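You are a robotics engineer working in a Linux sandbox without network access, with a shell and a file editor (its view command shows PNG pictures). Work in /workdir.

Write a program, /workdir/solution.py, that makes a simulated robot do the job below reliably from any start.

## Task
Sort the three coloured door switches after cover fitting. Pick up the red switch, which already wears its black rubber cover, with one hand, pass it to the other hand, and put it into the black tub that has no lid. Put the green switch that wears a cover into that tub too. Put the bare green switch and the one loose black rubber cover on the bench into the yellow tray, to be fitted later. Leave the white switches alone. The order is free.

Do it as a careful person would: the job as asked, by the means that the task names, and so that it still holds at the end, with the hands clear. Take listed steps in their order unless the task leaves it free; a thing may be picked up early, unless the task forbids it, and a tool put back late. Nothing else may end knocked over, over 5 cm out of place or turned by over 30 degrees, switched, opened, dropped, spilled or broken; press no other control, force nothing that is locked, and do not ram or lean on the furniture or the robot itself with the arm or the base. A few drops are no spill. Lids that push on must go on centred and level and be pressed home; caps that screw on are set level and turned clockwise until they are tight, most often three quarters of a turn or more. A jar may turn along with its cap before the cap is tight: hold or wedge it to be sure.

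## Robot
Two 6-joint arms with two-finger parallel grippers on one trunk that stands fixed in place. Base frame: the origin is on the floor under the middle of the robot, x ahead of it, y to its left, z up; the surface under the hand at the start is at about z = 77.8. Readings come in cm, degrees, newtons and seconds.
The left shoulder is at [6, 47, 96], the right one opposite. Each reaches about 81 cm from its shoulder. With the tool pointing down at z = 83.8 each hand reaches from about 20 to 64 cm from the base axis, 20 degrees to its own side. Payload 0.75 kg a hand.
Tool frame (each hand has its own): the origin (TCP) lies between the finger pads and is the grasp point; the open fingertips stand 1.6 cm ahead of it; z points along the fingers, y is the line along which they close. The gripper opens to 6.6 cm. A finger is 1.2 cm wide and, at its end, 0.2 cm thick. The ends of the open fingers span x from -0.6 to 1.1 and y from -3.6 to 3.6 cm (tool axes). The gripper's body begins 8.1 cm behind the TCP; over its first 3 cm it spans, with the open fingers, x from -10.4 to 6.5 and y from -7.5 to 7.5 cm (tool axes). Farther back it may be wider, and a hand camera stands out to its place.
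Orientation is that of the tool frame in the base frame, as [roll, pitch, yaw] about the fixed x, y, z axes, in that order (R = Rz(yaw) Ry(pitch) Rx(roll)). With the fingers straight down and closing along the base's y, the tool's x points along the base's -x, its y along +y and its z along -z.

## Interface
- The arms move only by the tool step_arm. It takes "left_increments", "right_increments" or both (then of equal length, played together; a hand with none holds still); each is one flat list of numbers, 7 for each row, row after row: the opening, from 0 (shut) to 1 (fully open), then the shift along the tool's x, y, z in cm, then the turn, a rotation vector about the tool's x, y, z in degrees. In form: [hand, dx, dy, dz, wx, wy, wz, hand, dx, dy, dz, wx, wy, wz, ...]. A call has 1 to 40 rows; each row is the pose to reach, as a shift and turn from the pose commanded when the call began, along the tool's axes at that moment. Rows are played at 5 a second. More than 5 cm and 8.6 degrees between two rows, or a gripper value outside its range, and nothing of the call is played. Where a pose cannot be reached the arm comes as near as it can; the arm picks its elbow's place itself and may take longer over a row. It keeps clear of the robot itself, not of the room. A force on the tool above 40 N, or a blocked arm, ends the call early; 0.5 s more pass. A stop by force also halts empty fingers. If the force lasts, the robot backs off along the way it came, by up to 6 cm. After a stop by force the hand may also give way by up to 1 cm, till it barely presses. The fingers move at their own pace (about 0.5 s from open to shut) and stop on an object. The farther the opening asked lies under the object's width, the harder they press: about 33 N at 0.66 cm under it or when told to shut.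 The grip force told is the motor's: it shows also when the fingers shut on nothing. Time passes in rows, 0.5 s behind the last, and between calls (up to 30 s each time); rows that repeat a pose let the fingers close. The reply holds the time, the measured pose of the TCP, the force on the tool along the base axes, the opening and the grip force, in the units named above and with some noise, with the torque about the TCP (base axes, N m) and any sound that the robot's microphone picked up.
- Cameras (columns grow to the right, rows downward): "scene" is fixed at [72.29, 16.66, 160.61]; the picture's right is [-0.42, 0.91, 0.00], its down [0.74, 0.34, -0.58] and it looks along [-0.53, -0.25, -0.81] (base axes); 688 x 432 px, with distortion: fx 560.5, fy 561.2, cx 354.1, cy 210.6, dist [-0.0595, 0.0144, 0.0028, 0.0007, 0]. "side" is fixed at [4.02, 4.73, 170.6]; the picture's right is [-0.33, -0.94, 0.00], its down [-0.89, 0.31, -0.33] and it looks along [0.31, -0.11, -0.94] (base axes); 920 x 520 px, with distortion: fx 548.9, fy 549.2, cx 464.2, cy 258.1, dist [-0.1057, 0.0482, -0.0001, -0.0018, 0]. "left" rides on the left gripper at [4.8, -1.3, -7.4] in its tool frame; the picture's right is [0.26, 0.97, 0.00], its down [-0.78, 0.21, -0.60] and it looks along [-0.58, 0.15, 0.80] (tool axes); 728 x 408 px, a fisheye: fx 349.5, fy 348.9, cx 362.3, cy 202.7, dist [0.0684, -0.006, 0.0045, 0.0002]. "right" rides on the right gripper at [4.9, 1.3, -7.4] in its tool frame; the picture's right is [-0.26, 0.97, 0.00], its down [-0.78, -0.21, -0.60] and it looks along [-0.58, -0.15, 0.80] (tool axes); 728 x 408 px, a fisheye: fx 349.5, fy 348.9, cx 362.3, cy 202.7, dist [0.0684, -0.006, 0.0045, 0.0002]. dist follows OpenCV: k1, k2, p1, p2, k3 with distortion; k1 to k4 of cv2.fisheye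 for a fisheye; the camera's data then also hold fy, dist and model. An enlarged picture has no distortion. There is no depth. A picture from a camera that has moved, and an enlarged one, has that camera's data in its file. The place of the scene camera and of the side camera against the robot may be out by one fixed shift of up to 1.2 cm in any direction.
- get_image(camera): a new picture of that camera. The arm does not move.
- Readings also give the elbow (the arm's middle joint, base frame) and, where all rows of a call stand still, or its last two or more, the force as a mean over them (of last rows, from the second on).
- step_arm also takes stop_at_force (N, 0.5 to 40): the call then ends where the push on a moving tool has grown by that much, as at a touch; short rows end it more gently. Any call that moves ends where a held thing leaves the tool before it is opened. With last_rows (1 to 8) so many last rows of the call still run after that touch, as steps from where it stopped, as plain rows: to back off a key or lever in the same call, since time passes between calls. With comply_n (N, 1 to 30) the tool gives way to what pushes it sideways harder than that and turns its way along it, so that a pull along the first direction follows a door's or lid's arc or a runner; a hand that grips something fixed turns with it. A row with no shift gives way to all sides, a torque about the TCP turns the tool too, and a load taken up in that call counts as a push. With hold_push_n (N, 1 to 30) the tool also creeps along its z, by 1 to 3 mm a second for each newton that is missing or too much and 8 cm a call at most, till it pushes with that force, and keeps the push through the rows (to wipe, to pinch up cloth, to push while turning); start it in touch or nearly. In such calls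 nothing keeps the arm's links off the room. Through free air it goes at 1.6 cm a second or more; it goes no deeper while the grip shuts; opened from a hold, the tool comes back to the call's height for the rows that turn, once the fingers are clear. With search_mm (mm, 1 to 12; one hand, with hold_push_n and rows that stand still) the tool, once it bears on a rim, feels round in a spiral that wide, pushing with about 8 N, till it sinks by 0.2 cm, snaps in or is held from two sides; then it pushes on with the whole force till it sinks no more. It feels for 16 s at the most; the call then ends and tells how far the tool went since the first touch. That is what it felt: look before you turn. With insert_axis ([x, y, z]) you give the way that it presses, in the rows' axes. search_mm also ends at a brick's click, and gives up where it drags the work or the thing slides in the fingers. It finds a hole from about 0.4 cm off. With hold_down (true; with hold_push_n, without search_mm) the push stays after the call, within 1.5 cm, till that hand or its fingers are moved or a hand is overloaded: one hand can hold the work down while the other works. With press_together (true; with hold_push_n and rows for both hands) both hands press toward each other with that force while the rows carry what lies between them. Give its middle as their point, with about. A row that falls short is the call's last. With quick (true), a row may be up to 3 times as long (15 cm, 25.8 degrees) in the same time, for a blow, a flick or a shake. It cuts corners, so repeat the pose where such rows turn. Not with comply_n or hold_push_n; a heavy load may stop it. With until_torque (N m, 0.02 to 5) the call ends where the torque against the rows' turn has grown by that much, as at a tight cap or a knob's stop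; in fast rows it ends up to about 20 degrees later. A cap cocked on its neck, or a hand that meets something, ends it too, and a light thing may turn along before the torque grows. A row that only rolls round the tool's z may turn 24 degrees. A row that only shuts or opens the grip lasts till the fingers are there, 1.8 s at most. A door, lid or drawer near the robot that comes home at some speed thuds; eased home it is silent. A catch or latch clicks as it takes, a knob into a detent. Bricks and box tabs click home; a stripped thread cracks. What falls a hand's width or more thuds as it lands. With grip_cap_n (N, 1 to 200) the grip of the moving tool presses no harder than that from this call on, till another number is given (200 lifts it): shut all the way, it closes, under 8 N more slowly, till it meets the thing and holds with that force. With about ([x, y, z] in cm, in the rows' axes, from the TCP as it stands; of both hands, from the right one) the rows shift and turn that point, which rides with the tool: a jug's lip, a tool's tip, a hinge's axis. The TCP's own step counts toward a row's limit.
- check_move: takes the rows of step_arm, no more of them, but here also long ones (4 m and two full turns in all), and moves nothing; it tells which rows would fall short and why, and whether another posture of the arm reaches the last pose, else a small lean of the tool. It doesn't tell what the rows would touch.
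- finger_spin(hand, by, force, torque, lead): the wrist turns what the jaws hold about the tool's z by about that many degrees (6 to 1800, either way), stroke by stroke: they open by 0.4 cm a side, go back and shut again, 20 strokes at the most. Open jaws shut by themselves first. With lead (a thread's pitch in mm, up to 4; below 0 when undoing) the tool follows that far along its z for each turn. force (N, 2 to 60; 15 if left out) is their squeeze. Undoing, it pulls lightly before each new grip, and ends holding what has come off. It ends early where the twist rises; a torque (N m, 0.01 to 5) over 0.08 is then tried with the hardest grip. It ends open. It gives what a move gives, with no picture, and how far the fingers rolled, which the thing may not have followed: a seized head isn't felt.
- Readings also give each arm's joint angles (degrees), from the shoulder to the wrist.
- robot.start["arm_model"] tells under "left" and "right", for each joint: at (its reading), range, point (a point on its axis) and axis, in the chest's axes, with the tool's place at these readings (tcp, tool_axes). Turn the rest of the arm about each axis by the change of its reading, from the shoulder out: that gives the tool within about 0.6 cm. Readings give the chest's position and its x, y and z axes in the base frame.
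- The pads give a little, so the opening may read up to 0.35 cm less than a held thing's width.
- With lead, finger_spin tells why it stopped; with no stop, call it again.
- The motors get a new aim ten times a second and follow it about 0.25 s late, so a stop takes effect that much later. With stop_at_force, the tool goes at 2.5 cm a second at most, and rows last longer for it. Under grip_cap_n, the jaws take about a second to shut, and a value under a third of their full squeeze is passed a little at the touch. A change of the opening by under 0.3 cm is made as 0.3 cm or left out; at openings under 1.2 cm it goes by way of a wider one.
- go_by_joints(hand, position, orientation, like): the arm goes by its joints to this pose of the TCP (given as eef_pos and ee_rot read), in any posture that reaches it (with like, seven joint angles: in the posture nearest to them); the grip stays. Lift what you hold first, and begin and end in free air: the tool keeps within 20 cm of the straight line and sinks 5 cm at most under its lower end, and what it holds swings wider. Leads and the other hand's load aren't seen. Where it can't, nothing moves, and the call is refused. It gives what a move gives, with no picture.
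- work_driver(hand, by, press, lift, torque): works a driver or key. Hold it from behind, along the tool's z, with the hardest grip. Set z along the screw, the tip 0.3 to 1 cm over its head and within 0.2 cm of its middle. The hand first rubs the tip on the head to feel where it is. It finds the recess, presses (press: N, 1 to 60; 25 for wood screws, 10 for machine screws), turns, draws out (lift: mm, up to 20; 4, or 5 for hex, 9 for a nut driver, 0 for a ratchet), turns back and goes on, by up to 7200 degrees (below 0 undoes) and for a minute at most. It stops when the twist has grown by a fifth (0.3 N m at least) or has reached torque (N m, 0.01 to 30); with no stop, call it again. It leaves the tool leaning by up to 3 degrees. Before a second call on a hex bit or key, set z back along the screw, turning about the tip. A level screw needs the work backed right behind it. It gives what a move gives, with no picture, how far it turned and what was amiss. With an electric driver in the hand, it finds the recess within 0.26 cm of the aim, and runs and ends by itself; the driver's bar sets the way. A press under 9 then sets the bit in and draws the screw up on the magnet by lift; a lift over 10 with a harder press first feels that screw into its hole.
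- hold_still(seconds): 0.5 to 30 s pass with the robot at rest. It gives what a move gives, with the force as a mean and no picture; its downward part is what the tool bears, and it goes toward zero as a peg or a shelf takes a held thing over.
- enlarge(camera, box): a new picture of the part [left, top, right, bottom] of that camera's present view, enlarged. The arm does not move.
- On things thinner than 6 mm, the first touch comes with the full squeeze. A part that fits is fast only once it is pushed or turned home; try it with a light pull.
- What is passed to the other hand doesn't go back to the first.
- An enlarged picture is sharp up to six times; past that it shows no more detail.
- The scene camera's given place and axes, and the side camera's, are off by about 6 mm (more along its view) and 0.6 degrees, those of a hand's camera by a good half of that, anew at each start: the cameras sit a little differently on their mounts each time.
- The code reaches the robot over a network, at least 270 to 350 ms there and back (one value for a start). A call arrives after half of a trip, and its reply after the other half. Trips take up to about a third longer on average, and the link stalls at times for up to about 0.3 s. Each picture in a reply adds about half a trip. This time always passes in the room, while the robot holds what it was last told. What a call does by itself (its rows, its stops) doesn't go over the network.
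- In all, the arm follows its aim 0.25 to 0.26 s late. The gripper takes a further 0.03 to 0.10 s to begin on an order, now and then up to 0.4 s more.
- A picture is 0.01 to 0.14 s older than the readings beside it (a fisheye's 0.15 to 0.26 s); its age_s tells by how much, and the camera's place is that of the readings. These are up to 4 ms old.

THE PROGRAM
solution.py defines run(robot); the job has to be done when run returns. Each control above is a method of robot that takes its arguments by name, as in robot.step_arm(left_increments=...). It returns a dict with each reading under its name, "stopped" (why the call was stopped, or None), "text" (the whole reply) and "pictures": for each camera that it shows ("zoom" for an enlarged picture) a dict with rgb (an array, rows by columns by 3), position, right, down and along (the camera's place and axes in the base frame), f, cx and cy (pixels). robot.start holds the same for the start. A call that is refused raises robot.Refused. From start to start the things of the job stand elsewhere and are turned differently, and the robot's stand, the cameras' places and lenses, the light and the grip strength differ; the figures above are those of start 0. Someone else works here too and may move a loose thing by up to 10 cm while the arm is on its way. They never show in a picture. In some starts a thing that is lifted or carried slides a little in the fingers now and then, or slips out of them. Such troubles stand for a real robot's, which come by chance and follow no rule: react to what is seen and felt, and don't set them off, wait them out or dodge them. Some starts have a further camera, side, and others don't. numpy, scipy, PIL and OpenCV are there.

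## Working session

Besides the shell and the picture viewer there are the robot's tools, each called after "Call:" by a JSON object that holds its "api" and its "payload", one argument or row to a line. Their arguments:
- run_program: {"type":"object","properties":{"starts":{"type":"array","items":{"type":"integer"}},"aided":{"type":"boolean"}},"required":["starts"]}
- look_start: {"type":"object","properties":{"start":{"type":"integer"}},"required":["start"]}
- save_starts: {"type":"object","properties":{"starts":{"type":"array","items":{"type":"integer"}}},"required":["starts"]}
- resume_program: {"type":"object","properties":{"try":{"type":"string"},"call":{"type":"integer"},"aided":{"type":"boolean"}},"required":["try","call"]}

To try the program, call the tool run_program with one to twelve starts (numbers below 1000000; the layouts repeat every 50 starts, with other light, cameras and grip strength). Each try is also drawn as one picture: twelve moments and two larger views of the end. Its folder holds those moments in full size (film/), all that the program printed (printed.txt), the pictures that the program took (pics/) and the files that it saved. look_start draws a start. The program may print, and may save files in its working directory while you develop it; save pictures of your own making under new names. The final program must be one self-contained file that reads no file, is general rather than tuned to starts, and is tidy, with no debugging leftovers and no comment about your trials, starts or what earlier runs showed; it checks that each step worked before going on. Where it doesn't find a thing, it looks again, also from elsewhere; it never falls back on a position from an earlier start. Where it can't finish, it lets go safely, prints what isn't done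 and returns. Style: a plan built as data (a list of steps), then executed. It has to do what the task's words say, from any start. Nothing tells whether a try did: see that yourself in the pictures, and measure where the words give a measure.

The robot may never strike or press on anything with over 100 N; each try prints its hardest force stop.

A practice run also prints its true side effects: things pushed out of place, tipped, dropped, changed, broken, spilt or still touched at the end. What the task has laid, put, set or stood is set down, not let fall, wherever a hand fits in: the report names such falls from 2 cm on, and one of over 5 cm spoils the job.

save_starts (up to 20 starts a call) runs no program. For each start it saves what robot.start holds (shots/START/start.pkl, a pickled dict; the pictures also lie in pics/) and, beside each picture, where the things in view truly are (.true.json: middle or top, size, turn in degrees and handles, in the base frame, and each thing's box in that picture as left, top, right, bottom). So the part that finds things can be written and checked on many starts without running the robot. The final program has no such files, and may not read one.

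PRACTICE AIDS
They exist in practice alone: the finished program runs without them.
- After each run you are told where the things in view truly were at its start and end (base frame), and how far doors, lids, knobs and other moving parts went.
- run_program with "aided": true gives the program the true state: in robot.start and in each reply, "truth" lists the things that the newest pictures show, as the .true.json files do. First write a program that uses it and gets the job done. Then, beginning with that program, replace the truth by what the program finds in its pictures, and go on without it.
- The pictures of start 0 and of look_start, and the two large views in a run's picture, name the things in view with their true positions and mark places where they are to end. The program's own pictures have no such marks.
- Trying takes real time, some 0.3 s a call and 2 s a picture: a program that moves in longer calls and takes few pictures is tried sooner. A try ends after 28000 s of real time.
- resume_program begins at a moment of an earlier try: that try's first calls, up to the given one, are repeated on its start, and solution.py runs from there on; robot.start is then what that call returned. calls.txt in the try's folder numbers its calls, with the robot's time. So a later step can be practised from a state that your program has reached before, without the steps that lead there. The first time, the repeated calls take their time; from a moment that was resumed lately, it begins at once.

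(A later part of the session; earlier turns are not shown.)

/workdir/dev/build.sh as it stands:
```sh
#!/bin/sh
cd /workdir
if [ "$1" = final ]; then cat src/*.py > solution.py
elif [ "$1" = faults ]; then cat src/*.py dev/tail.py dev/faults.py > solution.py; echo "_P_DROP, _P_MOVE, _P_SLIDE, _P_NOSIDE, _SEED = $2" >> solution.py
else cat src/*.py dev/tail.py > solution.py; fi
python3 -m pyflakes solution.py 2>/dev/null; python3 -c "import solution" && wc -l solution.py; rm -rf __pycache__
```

View /workdir/runs/019_start5103/film.png

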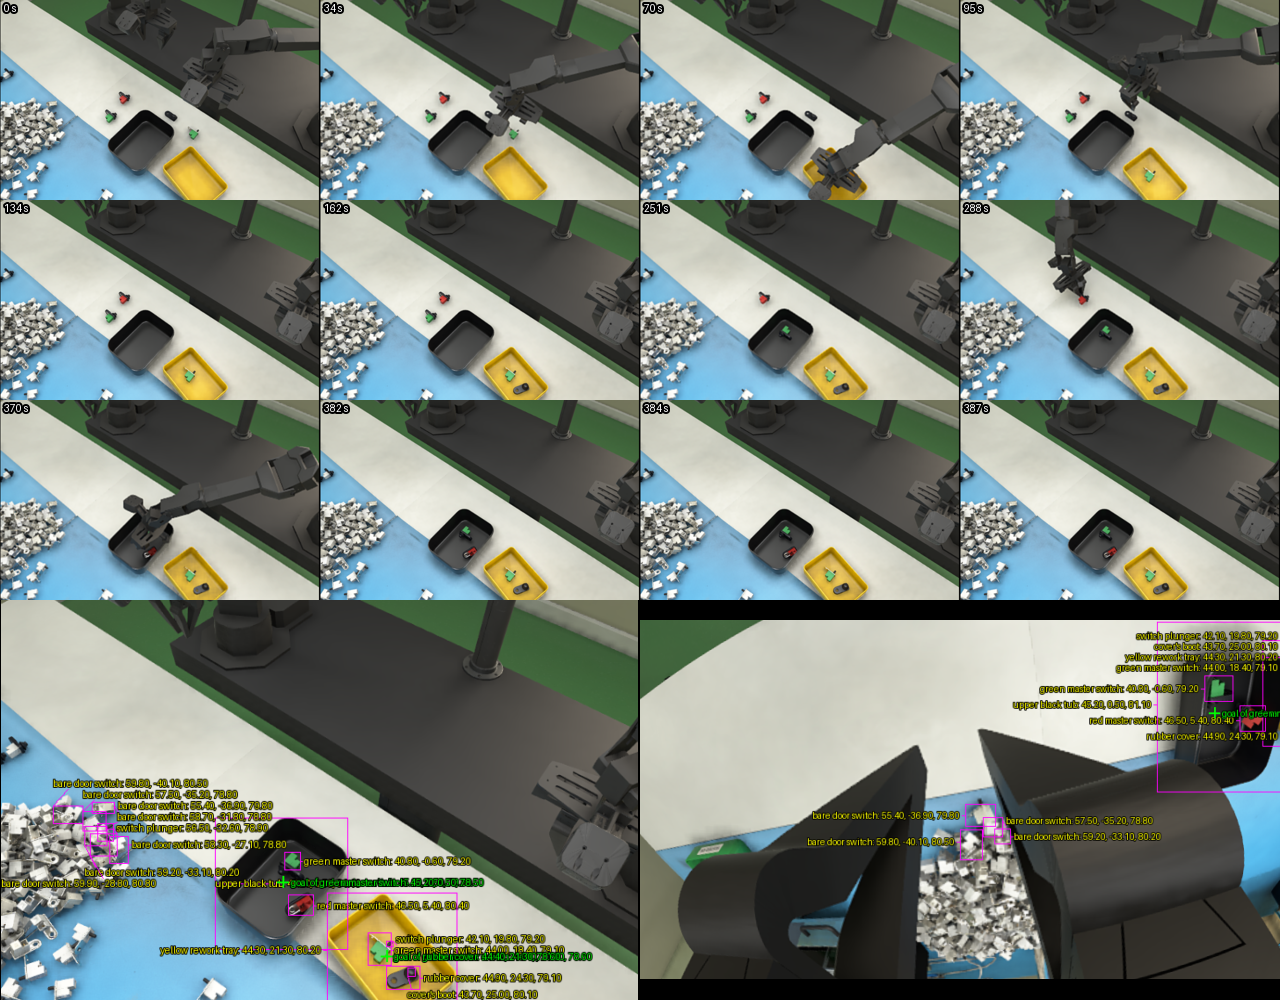

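```bash
cd /workdir; grep -n "measure_container\|rate tray\|=====" runs/019_start4232/trace.txt | cut -c1-130 | head -70; cat runs/019_start*/printed.txt
```

```text
2:[   0.0] ===== prepare
7:[  14.7] ===== pick bare green switch tray
8:[  14.7]    #1 measure_container tub sc 0.90 seen 1.00 at [47.25  5.14 81.22] x [1.   0.01 0.01] y [-0.01  1.   -0.  ]
9:[  14.7]    #2 measure_container tray sc 0.90 seen 0.42 at [42.71 30.87 80.04] x [0.99 0.14 0.  ] y [-0.14  0.99  0.  ]
10:[  14.7]    #3 measure_container tray sc 0.00 seen 0.00 at [44.5  32.5  80.05] x [0.98 0.17 0.  ] y [-0.17  0.98  0.  ]
11:[  24.6]    #4 measure_container tray sc 0.82 seen 0.40 at [43.04 33.83 80.05] x [0.99 0.13 0.  ] y [-0.13  0.99  0.  ]
12:[  34.7]    #5 measure_container tray sc 0.00 seen 0.44 at [ 46.91 -43.15  80.05] x [-0.87  0.5   0.  ] y [-0.5  -0.87  0.  ]
13:[  40.8]    #6 measure_container tray sc 0.87 seen 0.95 at [41.86 32.05 80.71] x [0.99 0.11 0.02] y [-0.11  0.99  0.01]
30:[  71.9] ===== put bare green switch tray
32:[  80.4]    #18 measure_container tray sc 0.93 seen 0.30 at [42.59 30.93 80.04] x [0.99 0.16 0.  ] y [-0.16  0.99  0.  ]
33:[  80.4]    #19 measure_container tray sc 0.00 seen 0.00 at [41.36 32.26 80.05] x [0.99 0.16 0.  ] y [-0.16  0.99  0.  ]
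34:[  90.0]    #20 measure_container tray sc 0.90 seen 0.42 at [42.71 30.87 80.04] x [0.99 0.14 0.  ] y [-0.14  0.99  0.  ]
42:[ 112.7] ===== inspect bare green switch tray
43:[ 122.9]    #22 rate tray sc 0.75 seen 0.42 at [42.71 30.87 80.04] moved [0. 0. 0.] rot [0. 0. 0.]
45:[ 122.9] ===== pick loose cover tray
47:[ 122.9]    #25 rate tray sc 0.75 seen 0.42 at [42.71 30.87 80.04] moved [0. 0. 0.] rot [0. 0. 0.]
62:[ 164.3] ===== put loose cover tray
64:[ 171.3]    #35 rate tray sc 0.71 seen 0.37 at [42.71 30.87 80.04] moved [0. 0. 0.] rot [0. 0. 0.]
73:[ 188.7] ===== inspect loose cover tray
74:[ 198.9]    #37 rate tray sc 0.55 seen 0.42 at [42.71 30.87 80.04] moved [0. 0. 0.] rot [0. 0. 0.]
75:[ 198.9]    #38 measure_container tray sc 0.91 seen 0.42 at [42.32 30.76 80.04] x [0.99 0.14 0.  ] y [-0.14  0.99  0.  ]
80:[ 205.7] ===== pick covered green switch tub
82:[ 210.9]    #44 rate tray sc 0.91 seen 0.43 at [42.32 30.76 80.04] moved [0. 0. 0.] rot [0. 0. 0.]
99:[ 249.7] ===== put covered green switch tub
109:[ 285.1] ===== inspect covered green switch tub
112:[ 298.1] ===== pick red switch tub
114:[ 298.1]    #60 rate tray sc 0.91 seen 0.43 at [42.32 30.76 80.04] moved [0. 0. 0.] rot [0. 0. 0.]
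130:[ 336.8] ===== hand_over red switch tub
143:[ 382.9] ===== put red switch tub
153:[ 411.1] ===== inspect red switch tub
156:[ 421.0] ===== inspect bare green switch tray
157:[ 421.0]    #79 rate tray sc 0.91 seen 0.43 at [42.32 30.76 80.04] moved [0. 0. 0.] rot [0. 0. 0.]
159:[ 421.0] ===== inspect loose cover tray
160:[ 421.0]    #81 rate tray sc 0.91 seen 0.43 at [42.32 30.76 80.04] moved [0. 0. 0.] rot [0. 0. 0.]
165:[ 429.9] ===== inspect covered green switch tub
168:[ 435.1] ===== clear_hands
435.1 All four parts are sorted.
380.3 All four parts are sorted.
344.2 All four parts are sorted.
404.0 All four parts are sorted.
```

```bash
cd /workdir; sed -n '/put covered green/,$p' runs/019_start5103/trace.txt | cut -c1-150
```

```text
[ 205.2] ===== put covered green switch tub
[ 222.1]    #50 measure_again covered green switch sc 0.85 seen 0.82 at [42.06 -0.62 88.91] moved [0.06 0.14 0.06] rot [-0.  1.  1.]
[ 222.1]    #51 rate tub sc 0.85 seen 0.82 at [46.42  1.44 80.97] moved [0. 0. 0.] rot [0. 0. 0.]
[ 222.1]    #52 refine tub sc 1.00 seen 0.39 at [45.34  0.63 81.13] moved [-0.18 -0.21  0.14] rot [ 0.  1. -1.]
[ 222.1]    set_down [42.3   0.45 82.06] z [ 0.    0.41 -0.91] q [ 47.31  46.87  66.38  20.88  50.59 -53.79] gap 2.0
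[ 229.2]    right ease [42.12  0.63 82.79] err [-0.18  0.18  0.13] rot 0.5 touch False F [-5.3, -6.0, 4.6]
[ 230.9]    right ease [42.53  0.34 82.16] err [ 0.23 -0.11  0.1 ] rot 0.4 touch False F [-6.7, -5.6, 5.6]
[ 232.6]    right ease [42.25  0.56 81.75] err [-0.05  0.11  0.29] rot 0.7 touch False F [3.7, 2.8, 8.1]
[ 234.5]    right ease [42.23  0.56 80.96] err [-0.07  0.11  0.1 ] rot 0.5 touch False F [-10.5, -10.4, 7.3]
[ 237.4]    right ease [42.37  0.28 80.9 ] err [ 0.14 -0.28 -0.36] rot 0.5 touch True F [-0.5, -0.2, -2.3]
[ 239.2]    right opening 2.0 -> 2.01 force 0.0 F [1.9, -1.4, -0.4] [4.1, 5.1, -0.1]
[ 239.2] ===== inspect covered green switch tub
[ 252.4]    #53 rate tub sc 0.27 seen 0.97 at [46.42  1.44 80.97] moved [0. 0. 0.] rot [0. 0. 0.]
[ 252.4]    #54 measure_container tub sc 0.89 seen 1.00 at [46.07  1.01 80.95] x [1.   0.04 0.  ] y [-0.04  1.   -0.  ]
[ 252.4]    #55 refine tub sc 0.90 seen 1.00 at [46.04  0.98 80.9 ] moved [-0.03 -0.03 -0.06] rot [-0. -0.  0.]
[ 252.4] ===== pick red switch tub
[ 252.4]    #56 rate tub sc 0.90 seen 1.00 at [46.07  1.01 80.95] moved [0. 0. 0.] rot [0. 0. 0.]
[ 252.4]    #57 rate tray sc 0.68 seen 0.78 at [45.37 21.61 80.01] moved [0. 0. 0.] rot [0. 0. 0.]
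[ 252.4]    #58 measure_lying red switch sc 0.74 seen 1.00 at [ 36.34 -17.66  78.93] x [-0.01  1.    0.01] y [-1.   -0.01 -0.01]
[ 267.0]    #59 measure_lying red switch sc 0.80 seen 0.99 at [ 34.94 -18.41  79.06] x [ 0.03  1.   -0.07] y [-1.    0.04  0.01]
[ 267.0]    #60 refine tub sc 0.00 seen 0.00 at [45.17  0.41 80.97] moved [0. 0. 0.] rot [0. 0. 0.]
[ 267.0]    #61 refine tray sc 0.00 seen 0.00 at [44.47 21.01 80.03] moved [0. 0. 0.] rot [0. 0. 0.]
[ 272.4]    right opening 2.6 -> 2.62 force 0.0 F [1.4, -0.5, -0.3] [-5.2, -5.0, 2.1]
[ 274.3]    grasp right tab axis [0. 1. 0.] along [ 0.21  0.   -0.98] q [ 40.13  22.03 115.12  10.04  38.45 124.52]
[ 276.4]    right at [ 34.23 -20.95  85.82] err [-0.13  0.19  0.1 ] rot 0.5 F [2.2, 0.7, 6.2]
[ 276.4]    #62 measure_again red switch sc 0.87 seen 0.98 at [ 35.2  -18.53  78.9 ] moved [ 0.26 -0.12 -0.16] rot [ 2.  0. -0.]
[ 279.7]    right at [ 34.8  -21.    82.06] err [ 0.2  -0.12  0.04] rot 0.4 F [1.9, 2.0, 6.2]
[ 279.7]    #63 measure_again red switch sc 0.82 seen 0.99 at [ 35.32 -18.54  79.  ] moved [ 0.12 -0.01  0.11] rot [ 1. -0. -0.]
[ 283.3]    right ease [ 34.69 -20.29  79.61] err [-0.01  0.19 -0.02] rot 0.7 touch False F [2.3, 1.2, 6.0]
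[ 283.3]    #64 measure_again red switch sc 0.80 seen 0.96 at [ 35.4  -18.57  79.01] moved [ 0.08 -0.03  0.01] rot [ 0.  0. -0.]
[ 285.6]    right ease [ 35.22 -20.6   79.71] err [ 0.44 -0.09  0.07] rot 0.7 touch False F [-11.0, -7.2, 2.0]
[ 289.5]    right opening 0.0 -> 0.68 force 24.0 F [0.9, -0.3, 0.2] [-7.5, -5.7, 2.6]
[ 292.4]    #65 measure_again red switch sc 0.83 seen 0.87 at [ 35.66 -18.53  87.95] moved [0.03 0.03 0.09] rot [ 1.  3. -3.]
[ 292.4] ===== hand_over red switch tub
[ 300.1]    left opening 3.2 -> 3.2 force 0.0 F [4.6, -2.1, 4.5] [-3.7, -6.8, 4.8]
[ 307.9]    #66 measure_again red switch sc 0.86 seen 0.95 at [29.7  -0.02 90.97] moved [-0.47 -0.05 -0.43] rot [ 1. -3. -1.]
[ 307.9]    grasp left body axis [0. 0. 1.] along [-1.  0.  0.] q [ 50.75  17.53 108.46  70.62  29.38  -6.44]
[ 311.4]    left at [31.2   6.26 96.1 ] err [ 0.13  0.15 -0.07] rot 0.5 F [-9.4, 10.3, 1.3]
[ 311.4]    #67 measure_again red switch sc 0.89 seen 0.97 at [29.74  0.09 90.93] moved [ 0.04  0.11 -0.04] rot [-1. -0.  0.]
[ 314.5]    left at [31.05  3.5  93.81] err [-0.15 -0.11  0.  ] rot 0.7 F [-8.2, 13.0, 2.2]
[ 314.5]    #68 measure_again red switch sc 0.91 seen 0.98 at [29.78  0.21 91.04] moved [0.04 0.12 0.11] rot [-0. -0.  0.]
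[ 317.8]    left ease [31.27  1.8  92.4 ] err [-0.04  0.01  0.05] rot 0.6 touch False F [-8.8, 12.5, 2.8]
[ 317.8]    #69 measure_again red switch sc 0.87 seen 0.97 at [29.79  0.3  91.05] moved [0.   0.09 0.  ] rot [1. 0. 0.]
[ 322.2]    left opening 0.0 -> 1.28 force 16.3 F [-6.9, 8.6, 0.9] [-1.7, -2.5, 1.9]
[ 324.4]    right opening 2.0 -> 1.97 force 0.0 F [-4.6, 6.9, 1.3] [1.4, 2.0, 1.6]
[ 338.2]    #70 measure_again red switch sc 0.92 seen 0.67 at [29.86  0.14 91.01] moved [-0.02 -0.07 -0.03] rot [ 0.  0. -1.]
[ 338.2] ===== put red switch tub
[ 350.4]    #71 measure_again red switch sc 0.92 seen 0.42 at [47.05  1.9  89.47] moved [ 0.01 -0.07  0.04] rot [-0.  0.  0.]
[ 350.4]    #72 rate tub sc 0.81 seen 0.72 at [46.07  1.01 80.95] moved [0. 0. 0.] rot [0. 0. 0.]
[ 350.4]    #73 refine tub sc 0.90 seen 0.33 at [45.2   0.93 81.09] moved [0.05 0.66 0.1 ] rot [ 1. -0. -2.]
[ 350.4]    set_down [46.31  1.61 82.93] z [ 0.29 -0.29 -0.91] q [ 48.92  44.14  69.85  -2.43  42.13 -39.65] gap 2.5
[ 362.4]    left ease [46.5   1.98 83.29] err [ 0.19  0.37 -0.24] rot 0.5 touch False F [-4.5, 2.7, 3.8]
[ 364.1]    left ease [46.03  1.41 83.01] err [-0.28 -0.2   0.08] rot 0.2 touch False F [-1.6, 3.5, 5.4]
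[ 367.2]    left ease [46.64  1.53 82.85] err [ 0.33 -0.08  0.52] rot 0.8 touch True F [3.2, -3.0, 6.7]
[ 368.7]    left ease [46.59  1.7  82.88] err [-0.05  0.17 -0.27] rot 0.7 touch False F [-0.7, 1.1, -1.3]
[ 370.5]    SOUND : [3.4, -48.39, 126.41]
left joints allow a turn about the tool's z of: [130.0, -210.0]
chest position: [0.01, -0.0, 95.99]
chest axes: [[1.0, 0.0, 0.0], [0.0, 1.0, 0.0], [0.0, 0.0, 1.0]]
heard: click
[ 370.5]    left opening 2.7 -> 2.69 force 0.1 F [-1.2, 1.7, -7.4] [3.1, 1.1, 0.2]
[ 370.5] ===== inspect red switch tub
[ 380.3]    #74 rate tub sc 0.87 seen 1.00 at [46.07  1.01 80.95] moved [0. 0. 0.] rot [0. 0. 0.]
[ 380.3]    #75 refine tub sc 0.84 seen 1.00 at [46.1   1.09 80.9 ] moved [ 0.03  0.08 -0.05] rot [-0. -0. -0.]
[ 380.3] ===== inspect bare green switch tray
[ 380.3]    #76 rate tray sc 0.68 seen 0.78 at [45.37 21.61 80.01] moved [0. 0. 0.] rot [0. 0. 0.]
[ 380.3]    #77 refine tray sc 0.88 seen 0.78 at [45.15 21.65 79.93] moved [-0.22  0.04 -0.08] rot [ 0.  1. -1.]
[ 380.3] ===== inspect loose cover tray
[ 380.3]    #78 rate tray sc 0.68 seen 0.78 at [45.37 21.61 80.01] moved [0. 0. 0.] rot [0. 0. 0.]
[ 380.3]    #79 refine tray sc 0.88 seen 0.78 at [45.15 21.65 79.93] moved [-0.22  0.04 -0.08] rot [ 0.  1. -1.]
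[ 380.3]    #80 measure_lying loose cover sc 0.65 seen 1.00 at [45.59 24.76 78.46] x [-0.77  0.52  0.36] y [-0.39  0.06 -0.92]
[ 380.3] ===== inspect covered green switch tub
[ 380.3]    #81 rate tub sc 0.84 seen 1.00 at [46.07  1.01 80.95] moved [0. 0. 0.] rot [0. 0. 0.]
[ 380.3]    #82 refine tub sc 0.87 seen 1.00 at [46.1   1.09 80.9 ] moved [ 0.03  0.08 -0.05] rot [-0. -0. -0.]
[ 380.3] ===== clear_hands
All four parts are sorted.
[ 380.3] failures: ['380.3 All four parts are sorted.']
[ 380.3] calls 191 pics 75 cpu 29
```

```bash
cd /workdir; sh dev/build.sh final; cat src/*.py | cmp - solution.py && echo identical; awk 'length>100' solution.py | wc -l; grep -n -i "trace\|debug\|truth\|open(\|imwrite\|pickle\|start [0-9]\|trial\|earlier run" solution.py; tail -12 solution.py; grep -n "print(" solution.py; cp solution.py dev/final_candidate.py; md5sum solution.py
```

```text
1525 solution.py
identical
0
        self.find_containers([name], self.fixed)
        if self.find_inside(part, name, place(self.stowed[part][1], PARTS[part].centre)) is None:
            del self.stowed[part]
            raise Failed(f"the {part} is not seen in the {name}")


def run(robot):
    undone = Job(robot, build_plan()).execute()
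    for step in undone:
        print(f"NOT DONE: {step.action} {step.part or ''}")
    if not undone:
        print("All four parts are sorted.")
1174:                print(f"{step.action} {step.part or ''}: {setback}")
1191:                print(f"{action.__name__}: {setback}")
1395:                print(f"the {part} has come to lie in the {step.container} and is left there")
1523:        print(f"NOT DONE: {step.action} {step.part or ''}")
1525:        print("All four parts are sorted.")
e9934a298698547519dc26ef9c2c26e0  solution.py
```

Call:
{"api": "run_program", "payload": {
  "starts": [40,41,42,43,44,45,46,47,48,49],
  "aided": false
}}

```text
start 40: the program ran to its end; ended at 374 s after 185 calls; force stops 0; side effects: none; picture: runs/020_start40/film.png
truly, at the start (base frame, cm): red master switch middle [36.1, -18.4, 78.9], turned -90.0 degrees; upper black tub middle [45.5, 0.9, 81.1], turned -90.0 degrees; green master switch middle [45.1, -16.4, 78.9], turned -90.0 degrees; green master switch middle [31.2, 10.6, 78.6], turned -90.0 degrees; yellow rework tray middle [41.7, 27.4, 80.0], turned -17.0 degrees; rubber cover middle [30.0, 0.6, 78.6], turned -90.0 degrees; switch plunger middle [29.3, 12.0, 78.7], slid to 0.0 (shut 0.0, open 0.8); cover's boot middle [30.0, 2.0, 79.6], slid to 0.0 (shut 0.0, open 0.4); cover's boot middle [33.4, -17.0, 78.9], slid to 0.0 (shut 0.0, open 0.4); rubber cover middle [34.4, -18.4, 78.9], turned -90.0 degrees; cover's boot middle [42.4, -15.0, 78.9], slid to 0.0 (shut 0.0, open 0.4); rubber cover middle [43.4, -16.4, 78.9], turned -90.0 degrees; switch plunger middle [64.2, 1.9, 78.9], slid to 0.0 (shut 0.0, open 0.8); bare door switch middle [65.3, 4.0, 78.8], turned 7.0 degrees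; bare door switch middle [58.3, -27.1, 78.8], turned 70.0 degrees; switch plunger middle [56.5, -32.6, 78.9], slid to 0.0 (shut 0.0, open 0.8)
truly, at the end (base frame, cm): red master switch middle [48.1, 5.9, 80.3], turned -22.0 degrees; upper black tub middle [45.6, 1.2, 81.1], turned -91.0 degrees; green master switch middle [45.0, 0.9, 79.3], turned -94.0 degrees; green master switch middle [45.0, 25.9, 79.0], turned -32.0 degrees; yellow rework tray middle [41.6, 27.5, 80.0], turned -17.0 degrees; rubber cover middle [39.0, 28.4, 79.0], turned -121.0 degrees; cover's boot middle [39.7, 29.6, 80.0], slid to 0.0 (shut 0.0, open 0.4); switch plunger middle [42.8, 25.0, 79.1], slid to 0.0 (shut 0.0, open 0.8); bare door switch middle [55.4, -36.8, 79.8], turned -52.0 degrees; switch plunger middle [56.5, -32.6, 78.9], slid to 0.0 (shut 0.0, open 0.8); bare door switch middle [57.5, -35.1, 78.8], turned 169.0 degrees; bare door switch middle [58.7, -31.7, 78.8], turned 75.0 degrees; bare door switch middle [59.9, -28.7, 80.8], turned 90.0 degrees; bare door switch middle [59.2, -33.1, 80.2], turned -103.0 degrees; bare door switch middle [58.3, -27.1, 78.8], turned 70.0 degrees; bare door switch middle [59.8, -40.1, 80.5], turned -63.0 degrees
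truly, parts that move: switch plunger slides from 0 (shut) to 8 (open) mm: 0 at the start, 0 to 0.1 on the way, 0 at the end; cover's boot slides from 0 (shut) to 4 (open) mm: 0 at the start, 0 to 0.2 on the way, 0 at the end
All four parts are sorted.

start 41: the program ran to its end; ended at 394 s after 184 calls; force stops 0; side effects: none; picture: runs/020_start41/film.png
truly, at the start (base frame, cm): red master switch middle [36.1, -13.4, 78.9], turned -90.0 degrees; upper black tub middle [45.5, 5.9, 81.1], turned -90.0 degrees; green master switch middle [45.1, -11.4, 78.9], turned -90.0 degrees; green master switch middle [31.2, 15.6, 78.6], turned -90.0 degrees; yellow rework tray middle [41.1, 33.0, 80.0], turned 163.0 degrees; rubber cover middle [30.0, 5.6, 78.6], turned -90.0 degrees; cover's boot middle [33.4, -12.0, 78.9], slid to 0.0 (shut 0.0, open 0.4); rubber cover middle [34.4, -13.4, 78.9], turned -90.0 degrees; switch plunger middle [29.3, 17.0, 78.7], slid to 0.0 (shut 0.0, open 0.8); cover's boot middle [42.4, -10.0, 78.9], slid to 0.0 (shut 0.0, open 0.4); rubber cover middle [43.4, -11.4, 78.9], turned -90.0 degrees; cover's boot middle [30.0, 7.0, 79.6], slid to 0.0 (shut 0.0, open 0.4); bare door switch middle [58.3, -22.1, 78.8], turned 70.0 degrees; bare door switch middle [59.9, -23.8, 80.8], turned 90.0 degrees; switch plunger middle [53.4, -31.3, 78.6], slid to 0.01 (shut 0.0, open 0.8); bare door switch middle [55.4, -31.9, 79.8], turned -52.0 degrees
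truly, at the end (base frame, cm): red master switch middle [47.0, 7.8, 79.0], turned -66.0 degrees; upper black tub middle [45.4, 5.7, 81.1], turned -89.0 degrees; green master switch middle [41.1, 6.5, 79.2], turned 99.0 degrees; green master switch middle [45.0, 31.8, 79.0], turned -22.0 degrees; yellow rework tray middle [41.7, 32.7, 80.0], turned 163.0 degrees; rubber cover middle [38.8, 34.0, 79.0], turned -116.0 degrees; cover's boot middle [39.4, 35.3, 80.0], slid to 0.0 (shut 0.0, open 0.4); switch plunger middle [43.0, 30.5, 79.1], slid to 0.0 (shut 0.0, open 0.8); bare door switch middle [55.4, -31.9, 79.8], turned -52.0 degrees; bare door switch middle [57.5, -30.2, 78.8], turned 169.0 degrees; bare door switch middle [58.7, -26.8, 78.8], turned 75.0 degrees; bare door switch middle [59.8, -35.1, 80.5], turned -63.0 degrees; cover's boot middle [47.2, 7.3, 82.0], slid to 0.0 (shut 0.0, open 0.4); bare door switch middle [62.2, -33.7, 81.1], turned -64.0 degrees; bare door switch middle [62.1, -32.9, 83.2], turned 157.0 degrees; bare door switch middle [59.2, -28.1, 80.2], turned -103.0 degrees
truly, parts that move: cover's boot slides from 0 (shut) to 4 (open) mm: 0 at the start, 0 to 0 on the way, 0 at the end; switch plunger slides from 0 (shut) to 8 (open) mm: 0 at the start, 0 to 0.1 on the way, 0 at the end
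All four parts are sorted.

start 42: the program ran to its end; ended at 388 s after 191 calls; force stops 0; side effects: none; picture: runs/020_start42/film.png
truly, at the start (base frame, cm): red master switch middle [41.1, -13.4, 78.9], turned -90.0 degrees; upper black tub middle [50.5, 5.9, 81.1], turned -90.0 degrees; green master switch middle [50.1, -11.4, 78.9], turned -90.0 degrees; green master switch middle [36.2, 15.6, 78.6], turned -90.0 degrees; yellow rework tray middle [43.2, 28.1, 80.0], turned 25.0 degrees; rubber cover middle [35.0, 5.6, 78.6], turned -90.0 degrees; cover's boot middle [35.0, 7.0, 79.6], slid to 0.0 (shut 0.0, open 0.4); switch plunger middle [34.3, 17.0, 78.7], slid to 0.0 (shut 0.0, open 0.8); cover's boot middle [38.4, -12.0, 78.9], slid to 0.0 (shut 0.0, open 0.4); rubber cover middle [39.4, -13.4, 78.9], turned -90.0 degrees; rubber cover middle [48.4, -11.4, 78.9], turned -90.0 degrees
truly, at the end (base frame, cm): red master switch middle [51.7, 9.5, 79.1], turned -4.0 degrees; upper black tub middle [50.5, 5.9, 81.1], turned -90.0 degrees; green master switch middle [47.6, 5.0, 79.0], turned 90.0 degrees; green master switch middle [46.5, 29.8, 79.0], turned -61.0 degrees; yellow rework tray middle [43.4, 28.3, 80.0], turned 25.0 degrees; rubber cover middle [40.4, 26.9, 79.0], turned -89.0 degrees; cover's boot middle [40.4, 28.3, 80.0], slid to 0.0 (shut 0.0, open 0.4); switch plunger middle [44.1, 30.1, 79.1], slid to 0.0 (shut 0.0, open 0.8); bare door switch middle [60.4, -31.9, 79.8], turned -52.0 degrees; cover's boot middle [50.1, 6.9, 79.6], slid to 0.0 (shut 0.0, open 0.4); rubber cover middle [51.6, 7.8, 79.4], turned -4.0 degrees; bare door switch middle [62.5, -30.2, 78.8], turned 169.0 degrees;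 bare door switch middle [63.7, -26.8, 78.8], turned 75.0 degrees; bare door switch middle [64.8, -35.1, 80.5], turned -63.0 degrees; rubber cover middle [49.3, 5.0, 79.4], turned 90.0 degrees; bare door switch middle [64.2, -28.1, 80.2], turned -103.0 degrees
truly, parts that move: cover's boot slides from 0 (shut) to 4 (open) mm: 0 at the start, 0 to 0.1 on the way, 0 at the end; switch plunger slides from 0 (shut) to 8 (open) mm: 0 at the start, 0 to 0.1 on the way, 0 at the end
All four parts are sorted.

start 43: the program ran to its end; ended at 399 s after 208 calls; force stops 0; side effects: none; picture: runs/020_start43/film.png
truly, at the start (base frame, cm): red master switch middle [36.1, -18.4, 78.9], turned -90.0 degrees; upper black tub middle [45.5, 0.9, 81.1], turned -90.0 degrees; green master switch middle [45.1, -16.4, 78.9], turned -90.0 degrees; green master switch middle [31.2, 10.6, 78.6], turned -90.0 degrees; yellow rework tray middle [39.9, 23.8, 80.0], turned 11.0 degrees; rubber cover middle [30.0, 0.6, 78.6], turned -90.0 degrees; cover's boot middle [33.4, -17.0, 78.9], slid to 0.0 (shut 0.0, open 0.4); cover's boot middle [30.0, 2.0, 79.6], slid to 0.0 (shut 0.0, open 0.4); rubber cover middle [34.4, -18.4, 78.9], turned -90.0 degrees; switch plunger middle [29.3, 12.0, 78.7], slid to 0.0 (shut 0.0, open 0.8); cover's boot middle [42.4, -15.0, 78.9], slid to 0.0 (shut 0.0, open 0.4); rubber cover middle [43.4, -16.4, 78.9], turned -90.0 degrees
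truly, at the end (base frame, cm): red master switch middle [46.2, 3.3, 80.6], turned -47.0 degrees; upper black tub middle [45.5, 0.9, 81.1], turned -90.0 degrees; green master switch middle [42.1, 0.3, 79.2], turned 179.0 degrees; green master switch middle [37.3, 22.2, 79.0], turned -156.0 degrees; yellow rework tray middle [40.0, 23.9, 80.0], turned 11.0 degrees; rubber cover middle [42.9, 23.8, 79.0], turned -92.0 degrees; switch plunger middle [37.7, 24.5, 79.1], slid to 0.0 (shut 0.0, open 0.8); cover's boot middle [43.0, 25.1, 80.0], slid to 0.0 (shut 0.0, open 0.4); bare door switch middle [55.4, -36.8, 79.8], turned -52.0 degrees; switch plunger middle [56.5, -32.6, 78.9], slid to 0.0 (shut 0.0, open 0.8); bare door switch middle [57.5, -35.1, 78.8], turned 169.0 degrees; bare door switch middle [58.7, -31.7, 78.8], turned 75.0 degrees; switch plunger middle [58.5, -37.3, 78.9], slid to 0.0 (shut 0.0, open 0.8); switch plunger middle [60.5, -36.6, 81.1], slid to 0.01 (shut 0.0, open 0.8); bare door switch middle [59.9, -28.7, 80.8], turned 90.0 degrees; bare door switch middle [59.2, -33.1, 80.2], turned -103.0 degrees
truly, parts that move: cover's boot slides from 0 (shut) to 4 (open) mm: 0 at the start, 0 to 0.3 on the way, 0 at the end; switch plunger slides from 0 (shut) to 8 (open) mm: 0 at the start, 0 to 0.1 on the way, 0.1 at the end
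pick loose cover: the left fingers are not round the loose cover
All four parts are sorted.

start 44: the program ran to its end; ended at 375 s after 191 calls; force stops 0; side effects: none; picture: runs/020_start44/film.png
truly, at the start (base frame, cm): red master switch middle [36.1, -23.4, 78.9], turned -90.0 degrees; upper black tub middle [45.5, -4.1, 81.1], turned -90.0 degrees; green master switch middle [45.1, -21.4, 78.9], turned -90.0 degrees; green master switch middle [31.2, 5.6, 78.6], turned -90.0 degrees; yellow rework tray middle [33.4, 22.3, 80.0], turned -30.0 degrees; rubber cover middle [30.0, -4.4, 78.6], turned -90.0 degrees; switch plunger middle [29.3, 7.0, 78.7], slid to 0.0 (shut 0.0, open 0.8); cover's boot middle [30.0, -3.0, 79.6], slid to 0.0 (shut 0.0, open 0.4); cover's boot middle [33.4, -22.0, 78.9], slid to 0.0 (shut 0.0, open 0.4); rubber cover middle [34.4, -23.4, 78.9], turned -90.0 degrees; cover's boot middle [42.4, -20.0, 78.9], slid to 0.0 (shut 0.0, open 0.4); rubber cover middle [43.4, -21.4, 78.9], turned -90.0 degrees; bare door switch middle [65.3, -1.0, 78.8], turned 7.0 degrees; rubber cover middle [64.9, 33.9, 79.2], turned -140.0 degrees; covered door switch middle [63.8, 35.2, 78.9], turned -140.0 degrees
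truly, at the end (base frame, cm): red master switch middle [40.4, -6.4, 80.5], turned -43.0 degrees; upper black tub middle [46.0, -4.2, 81.1], turned -90.0 degrees; green master switch middle [45.7, -2.9, 79.3], turned -98.0 degrees; green master switch middle [30.9, 22.8, 79.0], turned -69.0 degrees; yellow rework tray middle [33.5, 22.0, 80.0], turned -30.0 degrees; rubber cover middle [35.9, 19.8, 79.0], turned -124.0 degrees; switch plunger middle [28.6, 23.3, 79.1], slid to 0.0 (shut 0.0, open 0.8); cover's boot middle [36.7, 20.9, 80.0], slid to 0.0 (shut 0.0, open 0.4); bare door switch middle [55.4, -41.9, 79.8], turned -52.0 degrees; switch plunger middle [56.5, -37.6, 78.9], slid to 0.0 (shut 0.0, open 0.8); bare door switch middle [58.7, -36.8, 78.8], turned 75.0 degrees; bare door switch middle [59.9, -33.8, 80.8], turned 90.0 degrees; rubber cover middle [39.7, -6.5, 78.9], turned -43.0 degrees; bare door switch middle [57.5, -40.2, 78.8], turned 169.0 degrees; bare door switch middle [58.3, -32.1, 78.8], turned 70.0 degrees; bare door switch middle [59.2, -38.1, 80.2], turned -103.0 degrees
truly, parts that move: switch plunger slides from 0 (shut) to 8 (open) mm: 0 at the start, 0 to 0.1 on the way, 0 at the end; cover's boot slides from 0 (shut) to 4 (open) mm: 0 at the start, 0 to 0.3 on the way, 0 at the end
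All four parts are sorted.

start 45: the program ran to its end; ended at 394 s after 194 calls; force stops 0; side effects: none; picture: runs/020_start45/film.png
truly, at the start (base frame, cm): red master switch middle [36.1, -13.4, 78.9], turned -90.0 degrees; upper black tub middle [45.5, 5.9, 81.1], turned -90.0 degrees; green master switch middle [45.1, -11.4, 78.9], turned -90.0 degrees; green master switch middle [31.2, 15.6, 78.6], turned -90.0 degrees; yellow rework tray middle [38.6, 32.1, 80.0], turned -139.0 degrees; rubber cover middle [30.0, 5.6, 78.6], turned -90.0 degrees; cover's boot middle [33.4, -12.0, 78.9], slid to 0.0 (shut 0.0, open 0.4); rubber cover middle [34.4, -13.4, 78.9], turned -90.0 degrees; cover's boot middle [42.4, -10.0, 78.9], slid to 0.0 (shut 0.0, open 0.4); rubber cover middle [43.4, -11.4, 78.9], turned -90.0 degrees; cover's boot middle [30.0, 7.0, 79.6], slid to 0.0 (shut 0.0, open 0.4); switch plunger middle [29.3, 17.0, 78.7], slid to 0.0 (shut 0.0, open 0.8); bare door switch middle [58.3, -22.1, 78.8], turned 70.0 degrees; bare door switch middle [61.2, -19.7, 78.8], turned -75.0 degrees; bare door switch middle [59.9, -23.8, 80.8], turned 90.0 degrees; switch plunger middle [62.7, -17.8, 78.9], slid to 0.0 (shut 0.0, open 0.8)
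truly, at the end (base frame, cm): red master switch middle [46.1, 9.1, 79.1], turned -30.0 degrees; upper black tub middle [45.5, 5.9, 81.1], turned -90.0 degrees; green master switch middle [43.5, 4.6, 79.3], turned 88.0 degrees; green master switch middle [35.8, 30.4, 79.0], turned -150.0 degrees; yellow rework tray middle [38.8, 32.3, 80.0], turned -139.0 degrees; rubber cover middle [41.6, 33.2, 79.0], turned 119.0 degrees; switch plunger middle [36.0, 32.7, 79.1], slid to 0.0 (shut 0.0, open 0.8); cover's boot middle [42.3, 32.0, 80.0], slid to 0.0 (shut 0.0, open 0.4); bare door switch middle [55.4, -31.9, 79.8], turned -52.0 degrees; switch plunger middle [56.5, -27.6, 78.9], slid to 0.0 (shut 0.0, open 0.8); bare door switch middle [57.5, -30.2, 78.8], turned 169.0 degrees; switch plunger middle [60.5, -31.6, 81.1], slid to 0.01 (shut 0.0, open 0.8); bare door switch middle [58.7, -26.8, 78.8], turned 75.0 degrees; cover's boot middle [43.5, 7.5, 79.6], slid to 0.0 (shut 0.0, open 0.4); bare door switch middle [59.8, -35.1, 80.5], turned -63.0 degrees; switch plunger middle [59.9, -36.9, 79.7], slid to 0.0 (shut 0.0, open 0.8)
truly, parts that move: cover's boot slides from 0 (shut) to 4 (open) mm: 0 at the start, 0 to 0.1 on the way, 0 at the end; switch plunger slides from 0 (shut) to 8 (open) mm: 0 at the start, 0 to 0.1 on the way, 0 at the end
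All four parts are sorted.

start 46: the program ran to its end; ended at 352 s after 182 calls; force stops 0; side effects: none; picture: runs/020_start46/film.png
truly, at the start (base frame, cm): red master switch middle [36.1, -18.4, 78.9], turned -90.0 degrees; upper black tub middle [45.5, 0.9, 81.1], turned -90.0 degrees; green master switch middle [45.1, -16.4, 78.9], turned -90.0 degrees; green master switch middle [31.2, 10.6, 78.6], turned -90.0 degrees; yellow rework tray middle [37.9, 28.9, 80.0], turned -68.0 degrees; rubber cover middle [30.0, 0.6, 78.6], turned -90.0 degrees; cover's boot middle [33.4, -17.0, 78.9], slid to 0.0 (shut 0.0, open 0.4); rubber cover middle [34.4, -18.4, 78.9], turned -90.0 degrees; cover's boot middle [42.4, -15.0, 78.9], slid to 0.0 (shut 0.0, open 0.4); rubber cover middle [43.4, -16.4, 78.9], turned -90.0 degrees; cover's boot middle [30.0, 2.0, 79.6], slid to 0.0 (shut 0.0, open 0.4); switch plunger middle [29.3, 12.0, 78.7], slid to 0.0 (shut 0.0, open 0.8); bare door switch middle [58.3, -27.1, 78.8], turned 70.0 degrees; bare door switch middle [59.9, -28.7, 80.8], turned 90.0 degrees; bare door switch middle [61.2, -24.7, 78.8], turned -75.0 degrees; switch plunger middle [56.5, -32.6, 78.9], slid to 0.0 (shut 0.0, open 0.8)
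truly, at the end (base frame, cm): red master switch middle [48.4, 5.4, 80.5], turned -29.0 degrees; upper black tub middle [45.2, 0.7, 81.1], turned -89.0 degrees; green master switch middle [44.5, 0.9, 79.1], turned -94.0 degrees; green master switch middle [39.0, 25.8, 79.0], turned -84.0 degrees; yellow rework tray middle [38.0, 28.8, 80.0], turned -67.0 degrees; rubber cover middle [36.5, 31.5, 79.0], turned -149.0 degrees; cover's boot middle [37.6, 32.2, 80.0], slid to 0.0 (shut 0.0, open 0.4); switch plunger middle [36.9, 26.9, 79.1], slid to 0.0 (shut 0.0, open 0.8); bare door switch middle [55.4, -36.8, 79.8], turned -52.0 degrees; switch plunger middle [56.5, -32.6, 78.9], slid to 0.0 (shut 0.0, open 0.8); bare door switch middle [57.5, -35.1, 78.8], turned 169.0 degrees; bare door switch middle [58.7, -31.7, 78.8], turned 75.0 degrees; bare door switch middle [59.2, -33.1, 80.2], turned -103.0 degrees; bare door switch middle [59.9, -28.7, 80.8], turned 90.0 degrees; bare door switch middle [59.8, -40.1, 80.5], turned -63.0 degrees; bare door switch middle [58.3, -27.1, 78.8], turned 70.0 degrees
truly, parts that move: cover's boot slides from 0 (shut) to 4 (open) mm: 0 at the start, 0 to 0.2 on the way, 0 at the end; switch plunger slides from 0 (shut) to 8 (open) mm: 0 at the start, 0 to 0.1 on the way, 0 at the end
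All four parts are sorted.

start 47: the program ran to its end; ended at 369 s after 188 calls; force stops 0; side effects: none; picture: runs/020_start47/film.png
truly, at the start (base frame, cm): red master switch middle [36.1, -18.4, 78.9], turned -90.0 degrees; upper black tub middle [45.5, 0.9, 81.1], turned -90.0 degrees; green master switch middle [45.1, -16.4, 78.9], turned -90.0 degrees; green master switch middle [31.2, 10.6, 78.6], turned -90.0 degrees; yellow rework tray middle [40.7, 28.1, 80.0], turned 100.0 degrees; rubber cover middle [30.0, 0.6, 78.6], turned -90.0 degrees; switch plunger middle [29.3, 12.0, 78.7], slid to 0.0 (shut 0.0, open 0.8); cover's boot middle [33.4, -17.0, 78.9], slid to 0.0 (shut 0.0, open 0.4); rubber cover middle [34.4, -18.4, 78.9], turned -90.0 degrees; cover's boot middle [42.4, -15.0, 78.9], slid to 0.0 (shut 0.0, open 0.4); rubber cover middle [43.4, -16.4, 78.9], turned -90.0 degrees; cover's boot middle [30.0, 2.0, 79.6], slid to 0.0 (shut 0.0, open 0.4); bare door switch middle [65.3, 4.0, 78.8], turned 7.0 degrees; bare door switch middle [58.3, -27.1, 78.8], turned 70.0 degrees; bare door switch middle [59.9, -28.7, 80.8], turned 90.0 degrees; switch plunger middle [53.5, -36.3, 78.6], slid to 0.01 (shut 0.0, open 0.8)
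truly, at the end (base frame, cm): red master switch middle [46.6, 5.8, 80.5], turned -25.0 degrees; upper black tub middle [45.4, 1.0, 81.1], turned -90.0 degrees; green master switch middle [42.1, 0.1, 79.2], turned 178.0 degrees; green master switch middle [40.8, 25.9, 79.0], turned -89.0 degrees; yellow rework tray middle [40.6, 28.4, 80.0], turned 100.0 degrees; rubber cover middle [40.7, 31.8, 79.0], turned -179.0 degrees; cover's boot middle [42.1, 31.8, 80.0], slid to 0.0 (shut 0.0, open 0.4); switch plunger middle [38.7, 27.2, 79.1], slid to 0.0 (shut 0.0, open 0.8); bare door switch middle [55.4, -36.8, 79.8], turned -52.0 degrees; bare door switch middle [57.5, -35.1, 78.8], turned 169.0 degrees; bare door switch middle [58.7, -31.7, 78.8], turned 75.0 degrees; bare door switch middle [59.9, -28.7, 80.8], turned 90.0 degrees; bare door switch middle [59.2, -33.1, 80.2], turned -103.0 degrees; bare door switch middle [58.3, -27.1, 78.8], turned 70.0 degrees; bare door switch middle [59.8, -40.1, 80.5], turned -63.0 degrees; bare door switch middle [62.1, -37.8, 83.2], turned 157.0 degrees
truly, parts that move: switch plunger slides from 0 (shut) to 8 (open) mm: 0 at the start, 0 to 0.1 on the way, 0 at the end; cover's boot slides from 0 (shut) to 4 (open) mm: 0 at the start, 0 to 0.3 on the way, 0 at the end
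All four parts are sorted.

start 48: the program ran to its end; ended at 364 s after 209 calls; force stops 0; side effects: none; picture: runs/020_start48/film.png
truly, at the start (base frame, cm): red master switch middle [36.1, -23.4, 78.9], turned -90.0 degrees; upper black tub middle [45.5, -4.1, 81.1], turned -90.0 degrees; green master switch middle [45.1, -21.4, 78.9], turned -90.0 degrees; green master switch middle [31.2, 5.6, 78.6], turned -90.0 degrees; yellow rework tray middle [42.0, 28.3, 80.2], turned 141.0 degrees; rubber cover middle [30.0, -4.4, 78.6], turned -90.0 degrees; switch plunger middle [29.3, 7.0, 78.7], slid to 0.0 (shut 0.0, open 0.8); cover's boot middle [30.0, -3.0, 79.6], slid to 0.0 (shut 0.0, open 0.4); cover's boot middle [33.4, -22.0, 78.9], slid to 0.0 (shut 0.0, open 0.4); rubber cover middle [34.4, -23.4, 78.9], turned -90.0 degrees; cover's boot middle [42.4, -20.0, 78.9], slid to 0.0 (shut 0.0, open 0.4); rubber cover middle [43.4, -21.4, 78.9], turned -90.0 degrees; switch plunger middle [64.2, -3.1, 78.9], slid to 0.0 (shut 0.0, open 0.8); bare door switch middle [65.3, -1.0, 78.8], turned 7.0 degrees
truly, at the end (base frame, cm): red master switch middle [47.4, -1.4, 80.6], turned -89.0 degrees; upper black tub middle [45.5, -4.2, 81.1], turned -90.0 degrees; green master switch middle [42.6, -4.3, 79.2], turned -95.0 degrees; green master switch middle [44.7, 25.9, 79.1], turned -52.0 degrees; yellow rework tray middle [42.2, 28.0, 80.2], turned 142.0 degrees; rubber cover middle [40.2, 30.6, 79.1], turned 34.0 degrees; cover's boot middle [39.1, 29.9, 80.1], slid to 0.0 (shut 0.0, open 0.4); switch plunger middle [42.3, 25.8, 79.3], slid to 0.0 (shut 0.0, open 0.8); bare door switch middle [55.4, -41.9, 79.8],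 turned -52.0 degrees; switch plunger middle [56.5, -37.6, 78.9], slid to 0.0 (shut 0.0, open 0.8); bare door switch middle [58.7, -36.8, 78.8], turned 75.0 degrees; bare door switch middle [59.9, -33.8, 80.8], turned 90.0 degrees; bare door switch middle [57.5, -40.2, 78.8], turned 169.0 degrees; bare door switch middle [58.3, -32.1, 78.8], turned 70.0 degrees; bare door switch middle [59.2, -38.1, 80.2], turned -103.0 degrees; bare door switch middle [61.0, -38.0, 81.3], turned 101.0 degrees
truly, parts that move: switch plunger slides from 0 (shut) to 8 (open) mm: 0 at the start, 0 to 0.1 on the way, 0 at the end; cover's boot slides from 0 (shut) to 4 (open) mm: 0 at the start, 0 to 0.3 on the way, 0 at the end
All four parts are sorted.

start 49: the program ran to its end; ended at 367 s after 187 calls; force stops 0; side effects: none; picture: runs/020_start49/film.png
truly, at the start (base frame, cm): red master switch middle [36.1, -13.4, 78.9], turned -90.0 degrees; upper black tub middle [45.5, 5.9, 81.1], turned -90.0 degrees; green master switch middle [45.1, -11.4, 78.9], turned -90.0 degrees; green master switch middle [31.2, 15.6, 78.6], turned -90.0 degrees; yellow rework tray middle [38.2, 34.1, 80.0], turned -22.0 degrees; rubber cover middle [30.0, 5.6, 78.6], turned -90.0 degrees; cover's boot middle [33.4, -12.0, 78.9], slid to 0.0 (shut 0.0, open 0.4); rubber cover middle [34.4, -13.4, 78.9], turned -90.0 degrees; cover's boot middle [42.4, -10.0, 78.9], slid to 0.0 (shut 0.0, open 0.4); rubber cover middle [43.4, -11.4, 78.9], turned -90.0 degrees; switch plunger middle [29.3, 17.0, 78.7], slid to 0.0 (shut 0.0, open 0.8); cover's boot middle [30.0, 7.0, 79.6], slid to 0.0 (shut 0.0, open 0.4); bare door switch middle [58.3, -22.1, 78.8],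 turned 70.0 degrees; switch plunger middle [56.5, -27.6, 78.9], slid to 0.0 (shut 0.0, open 0.8); bare door switch middle [59.9, -23.7, 80.8], turned 90.0 degrees; switch plunger middle [53.5, -31.3, 78.6], slid to 0.01 (shut 0.0, open 0.8)
truly, at the end (base frame, cm): red master switch middle [47.1, 7.9, 79.0], turned -69.0 degrees; upper black tub middle [45.8, 5.7, 81.1], turned -90.0 degrees; green master switch middle [41.5, 6.4, 79.2], turned 120.0 degrees; green master switch middle [41.2, 32.3, 79.0], turned -36.0 degrees; yellow rework tray middle [38.4, 34.2, 80.0], turned -22.0 degrees; rubber cover middle [35.9, 35.5, 79.0], turned -122.0 degrees; cover's boot middle [36.6, 36.6, 80.0], slid to 0.0 (shut 0.0, open 0.4); switch plunger middle [38.9, 31.5, 79.1], slid to 0.0 (shut 0.0, open 0.8); bare door switch middle [55.4, -31.8, 79.8], turned -52.0 degrees; switch plunger middle [56.5, -27.6, 78.9], slid to 0.0 (shut 0.0, open 0.8); switch plunger middle [59.9, -33.3, 81.0], slid to 0.0 (shut 0.0, open 0.8); bare door switch middle [57.5, -30.1, 78.8], turned 169.0 degrees; switch plunger middle [58.5, -32.3, 78.9], slid to 0.0 (shut 0.0, open 0.8); switch plunger middle [60.5, -31.6, 81.1], slid to 0.01 (shut 0.0, open 0.8); bare door switch middle [58.7, -26.7, 78.8], turned 75.0 degrees; bare door switch middle [59.8, -35.1, 80.5], turned -63.0 degrees
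truly, parts that move: cover's boot slides from 0 (shut) to 4 (open) mm: 0 at the start, 0 to 0 on the way, 0 at the end; switch plunger slides from 0 (shut) to 8 (open) mm: 0 at the start, 0 to 0.1 on the way, 0.1 at the end
All four parts are sorted.
```

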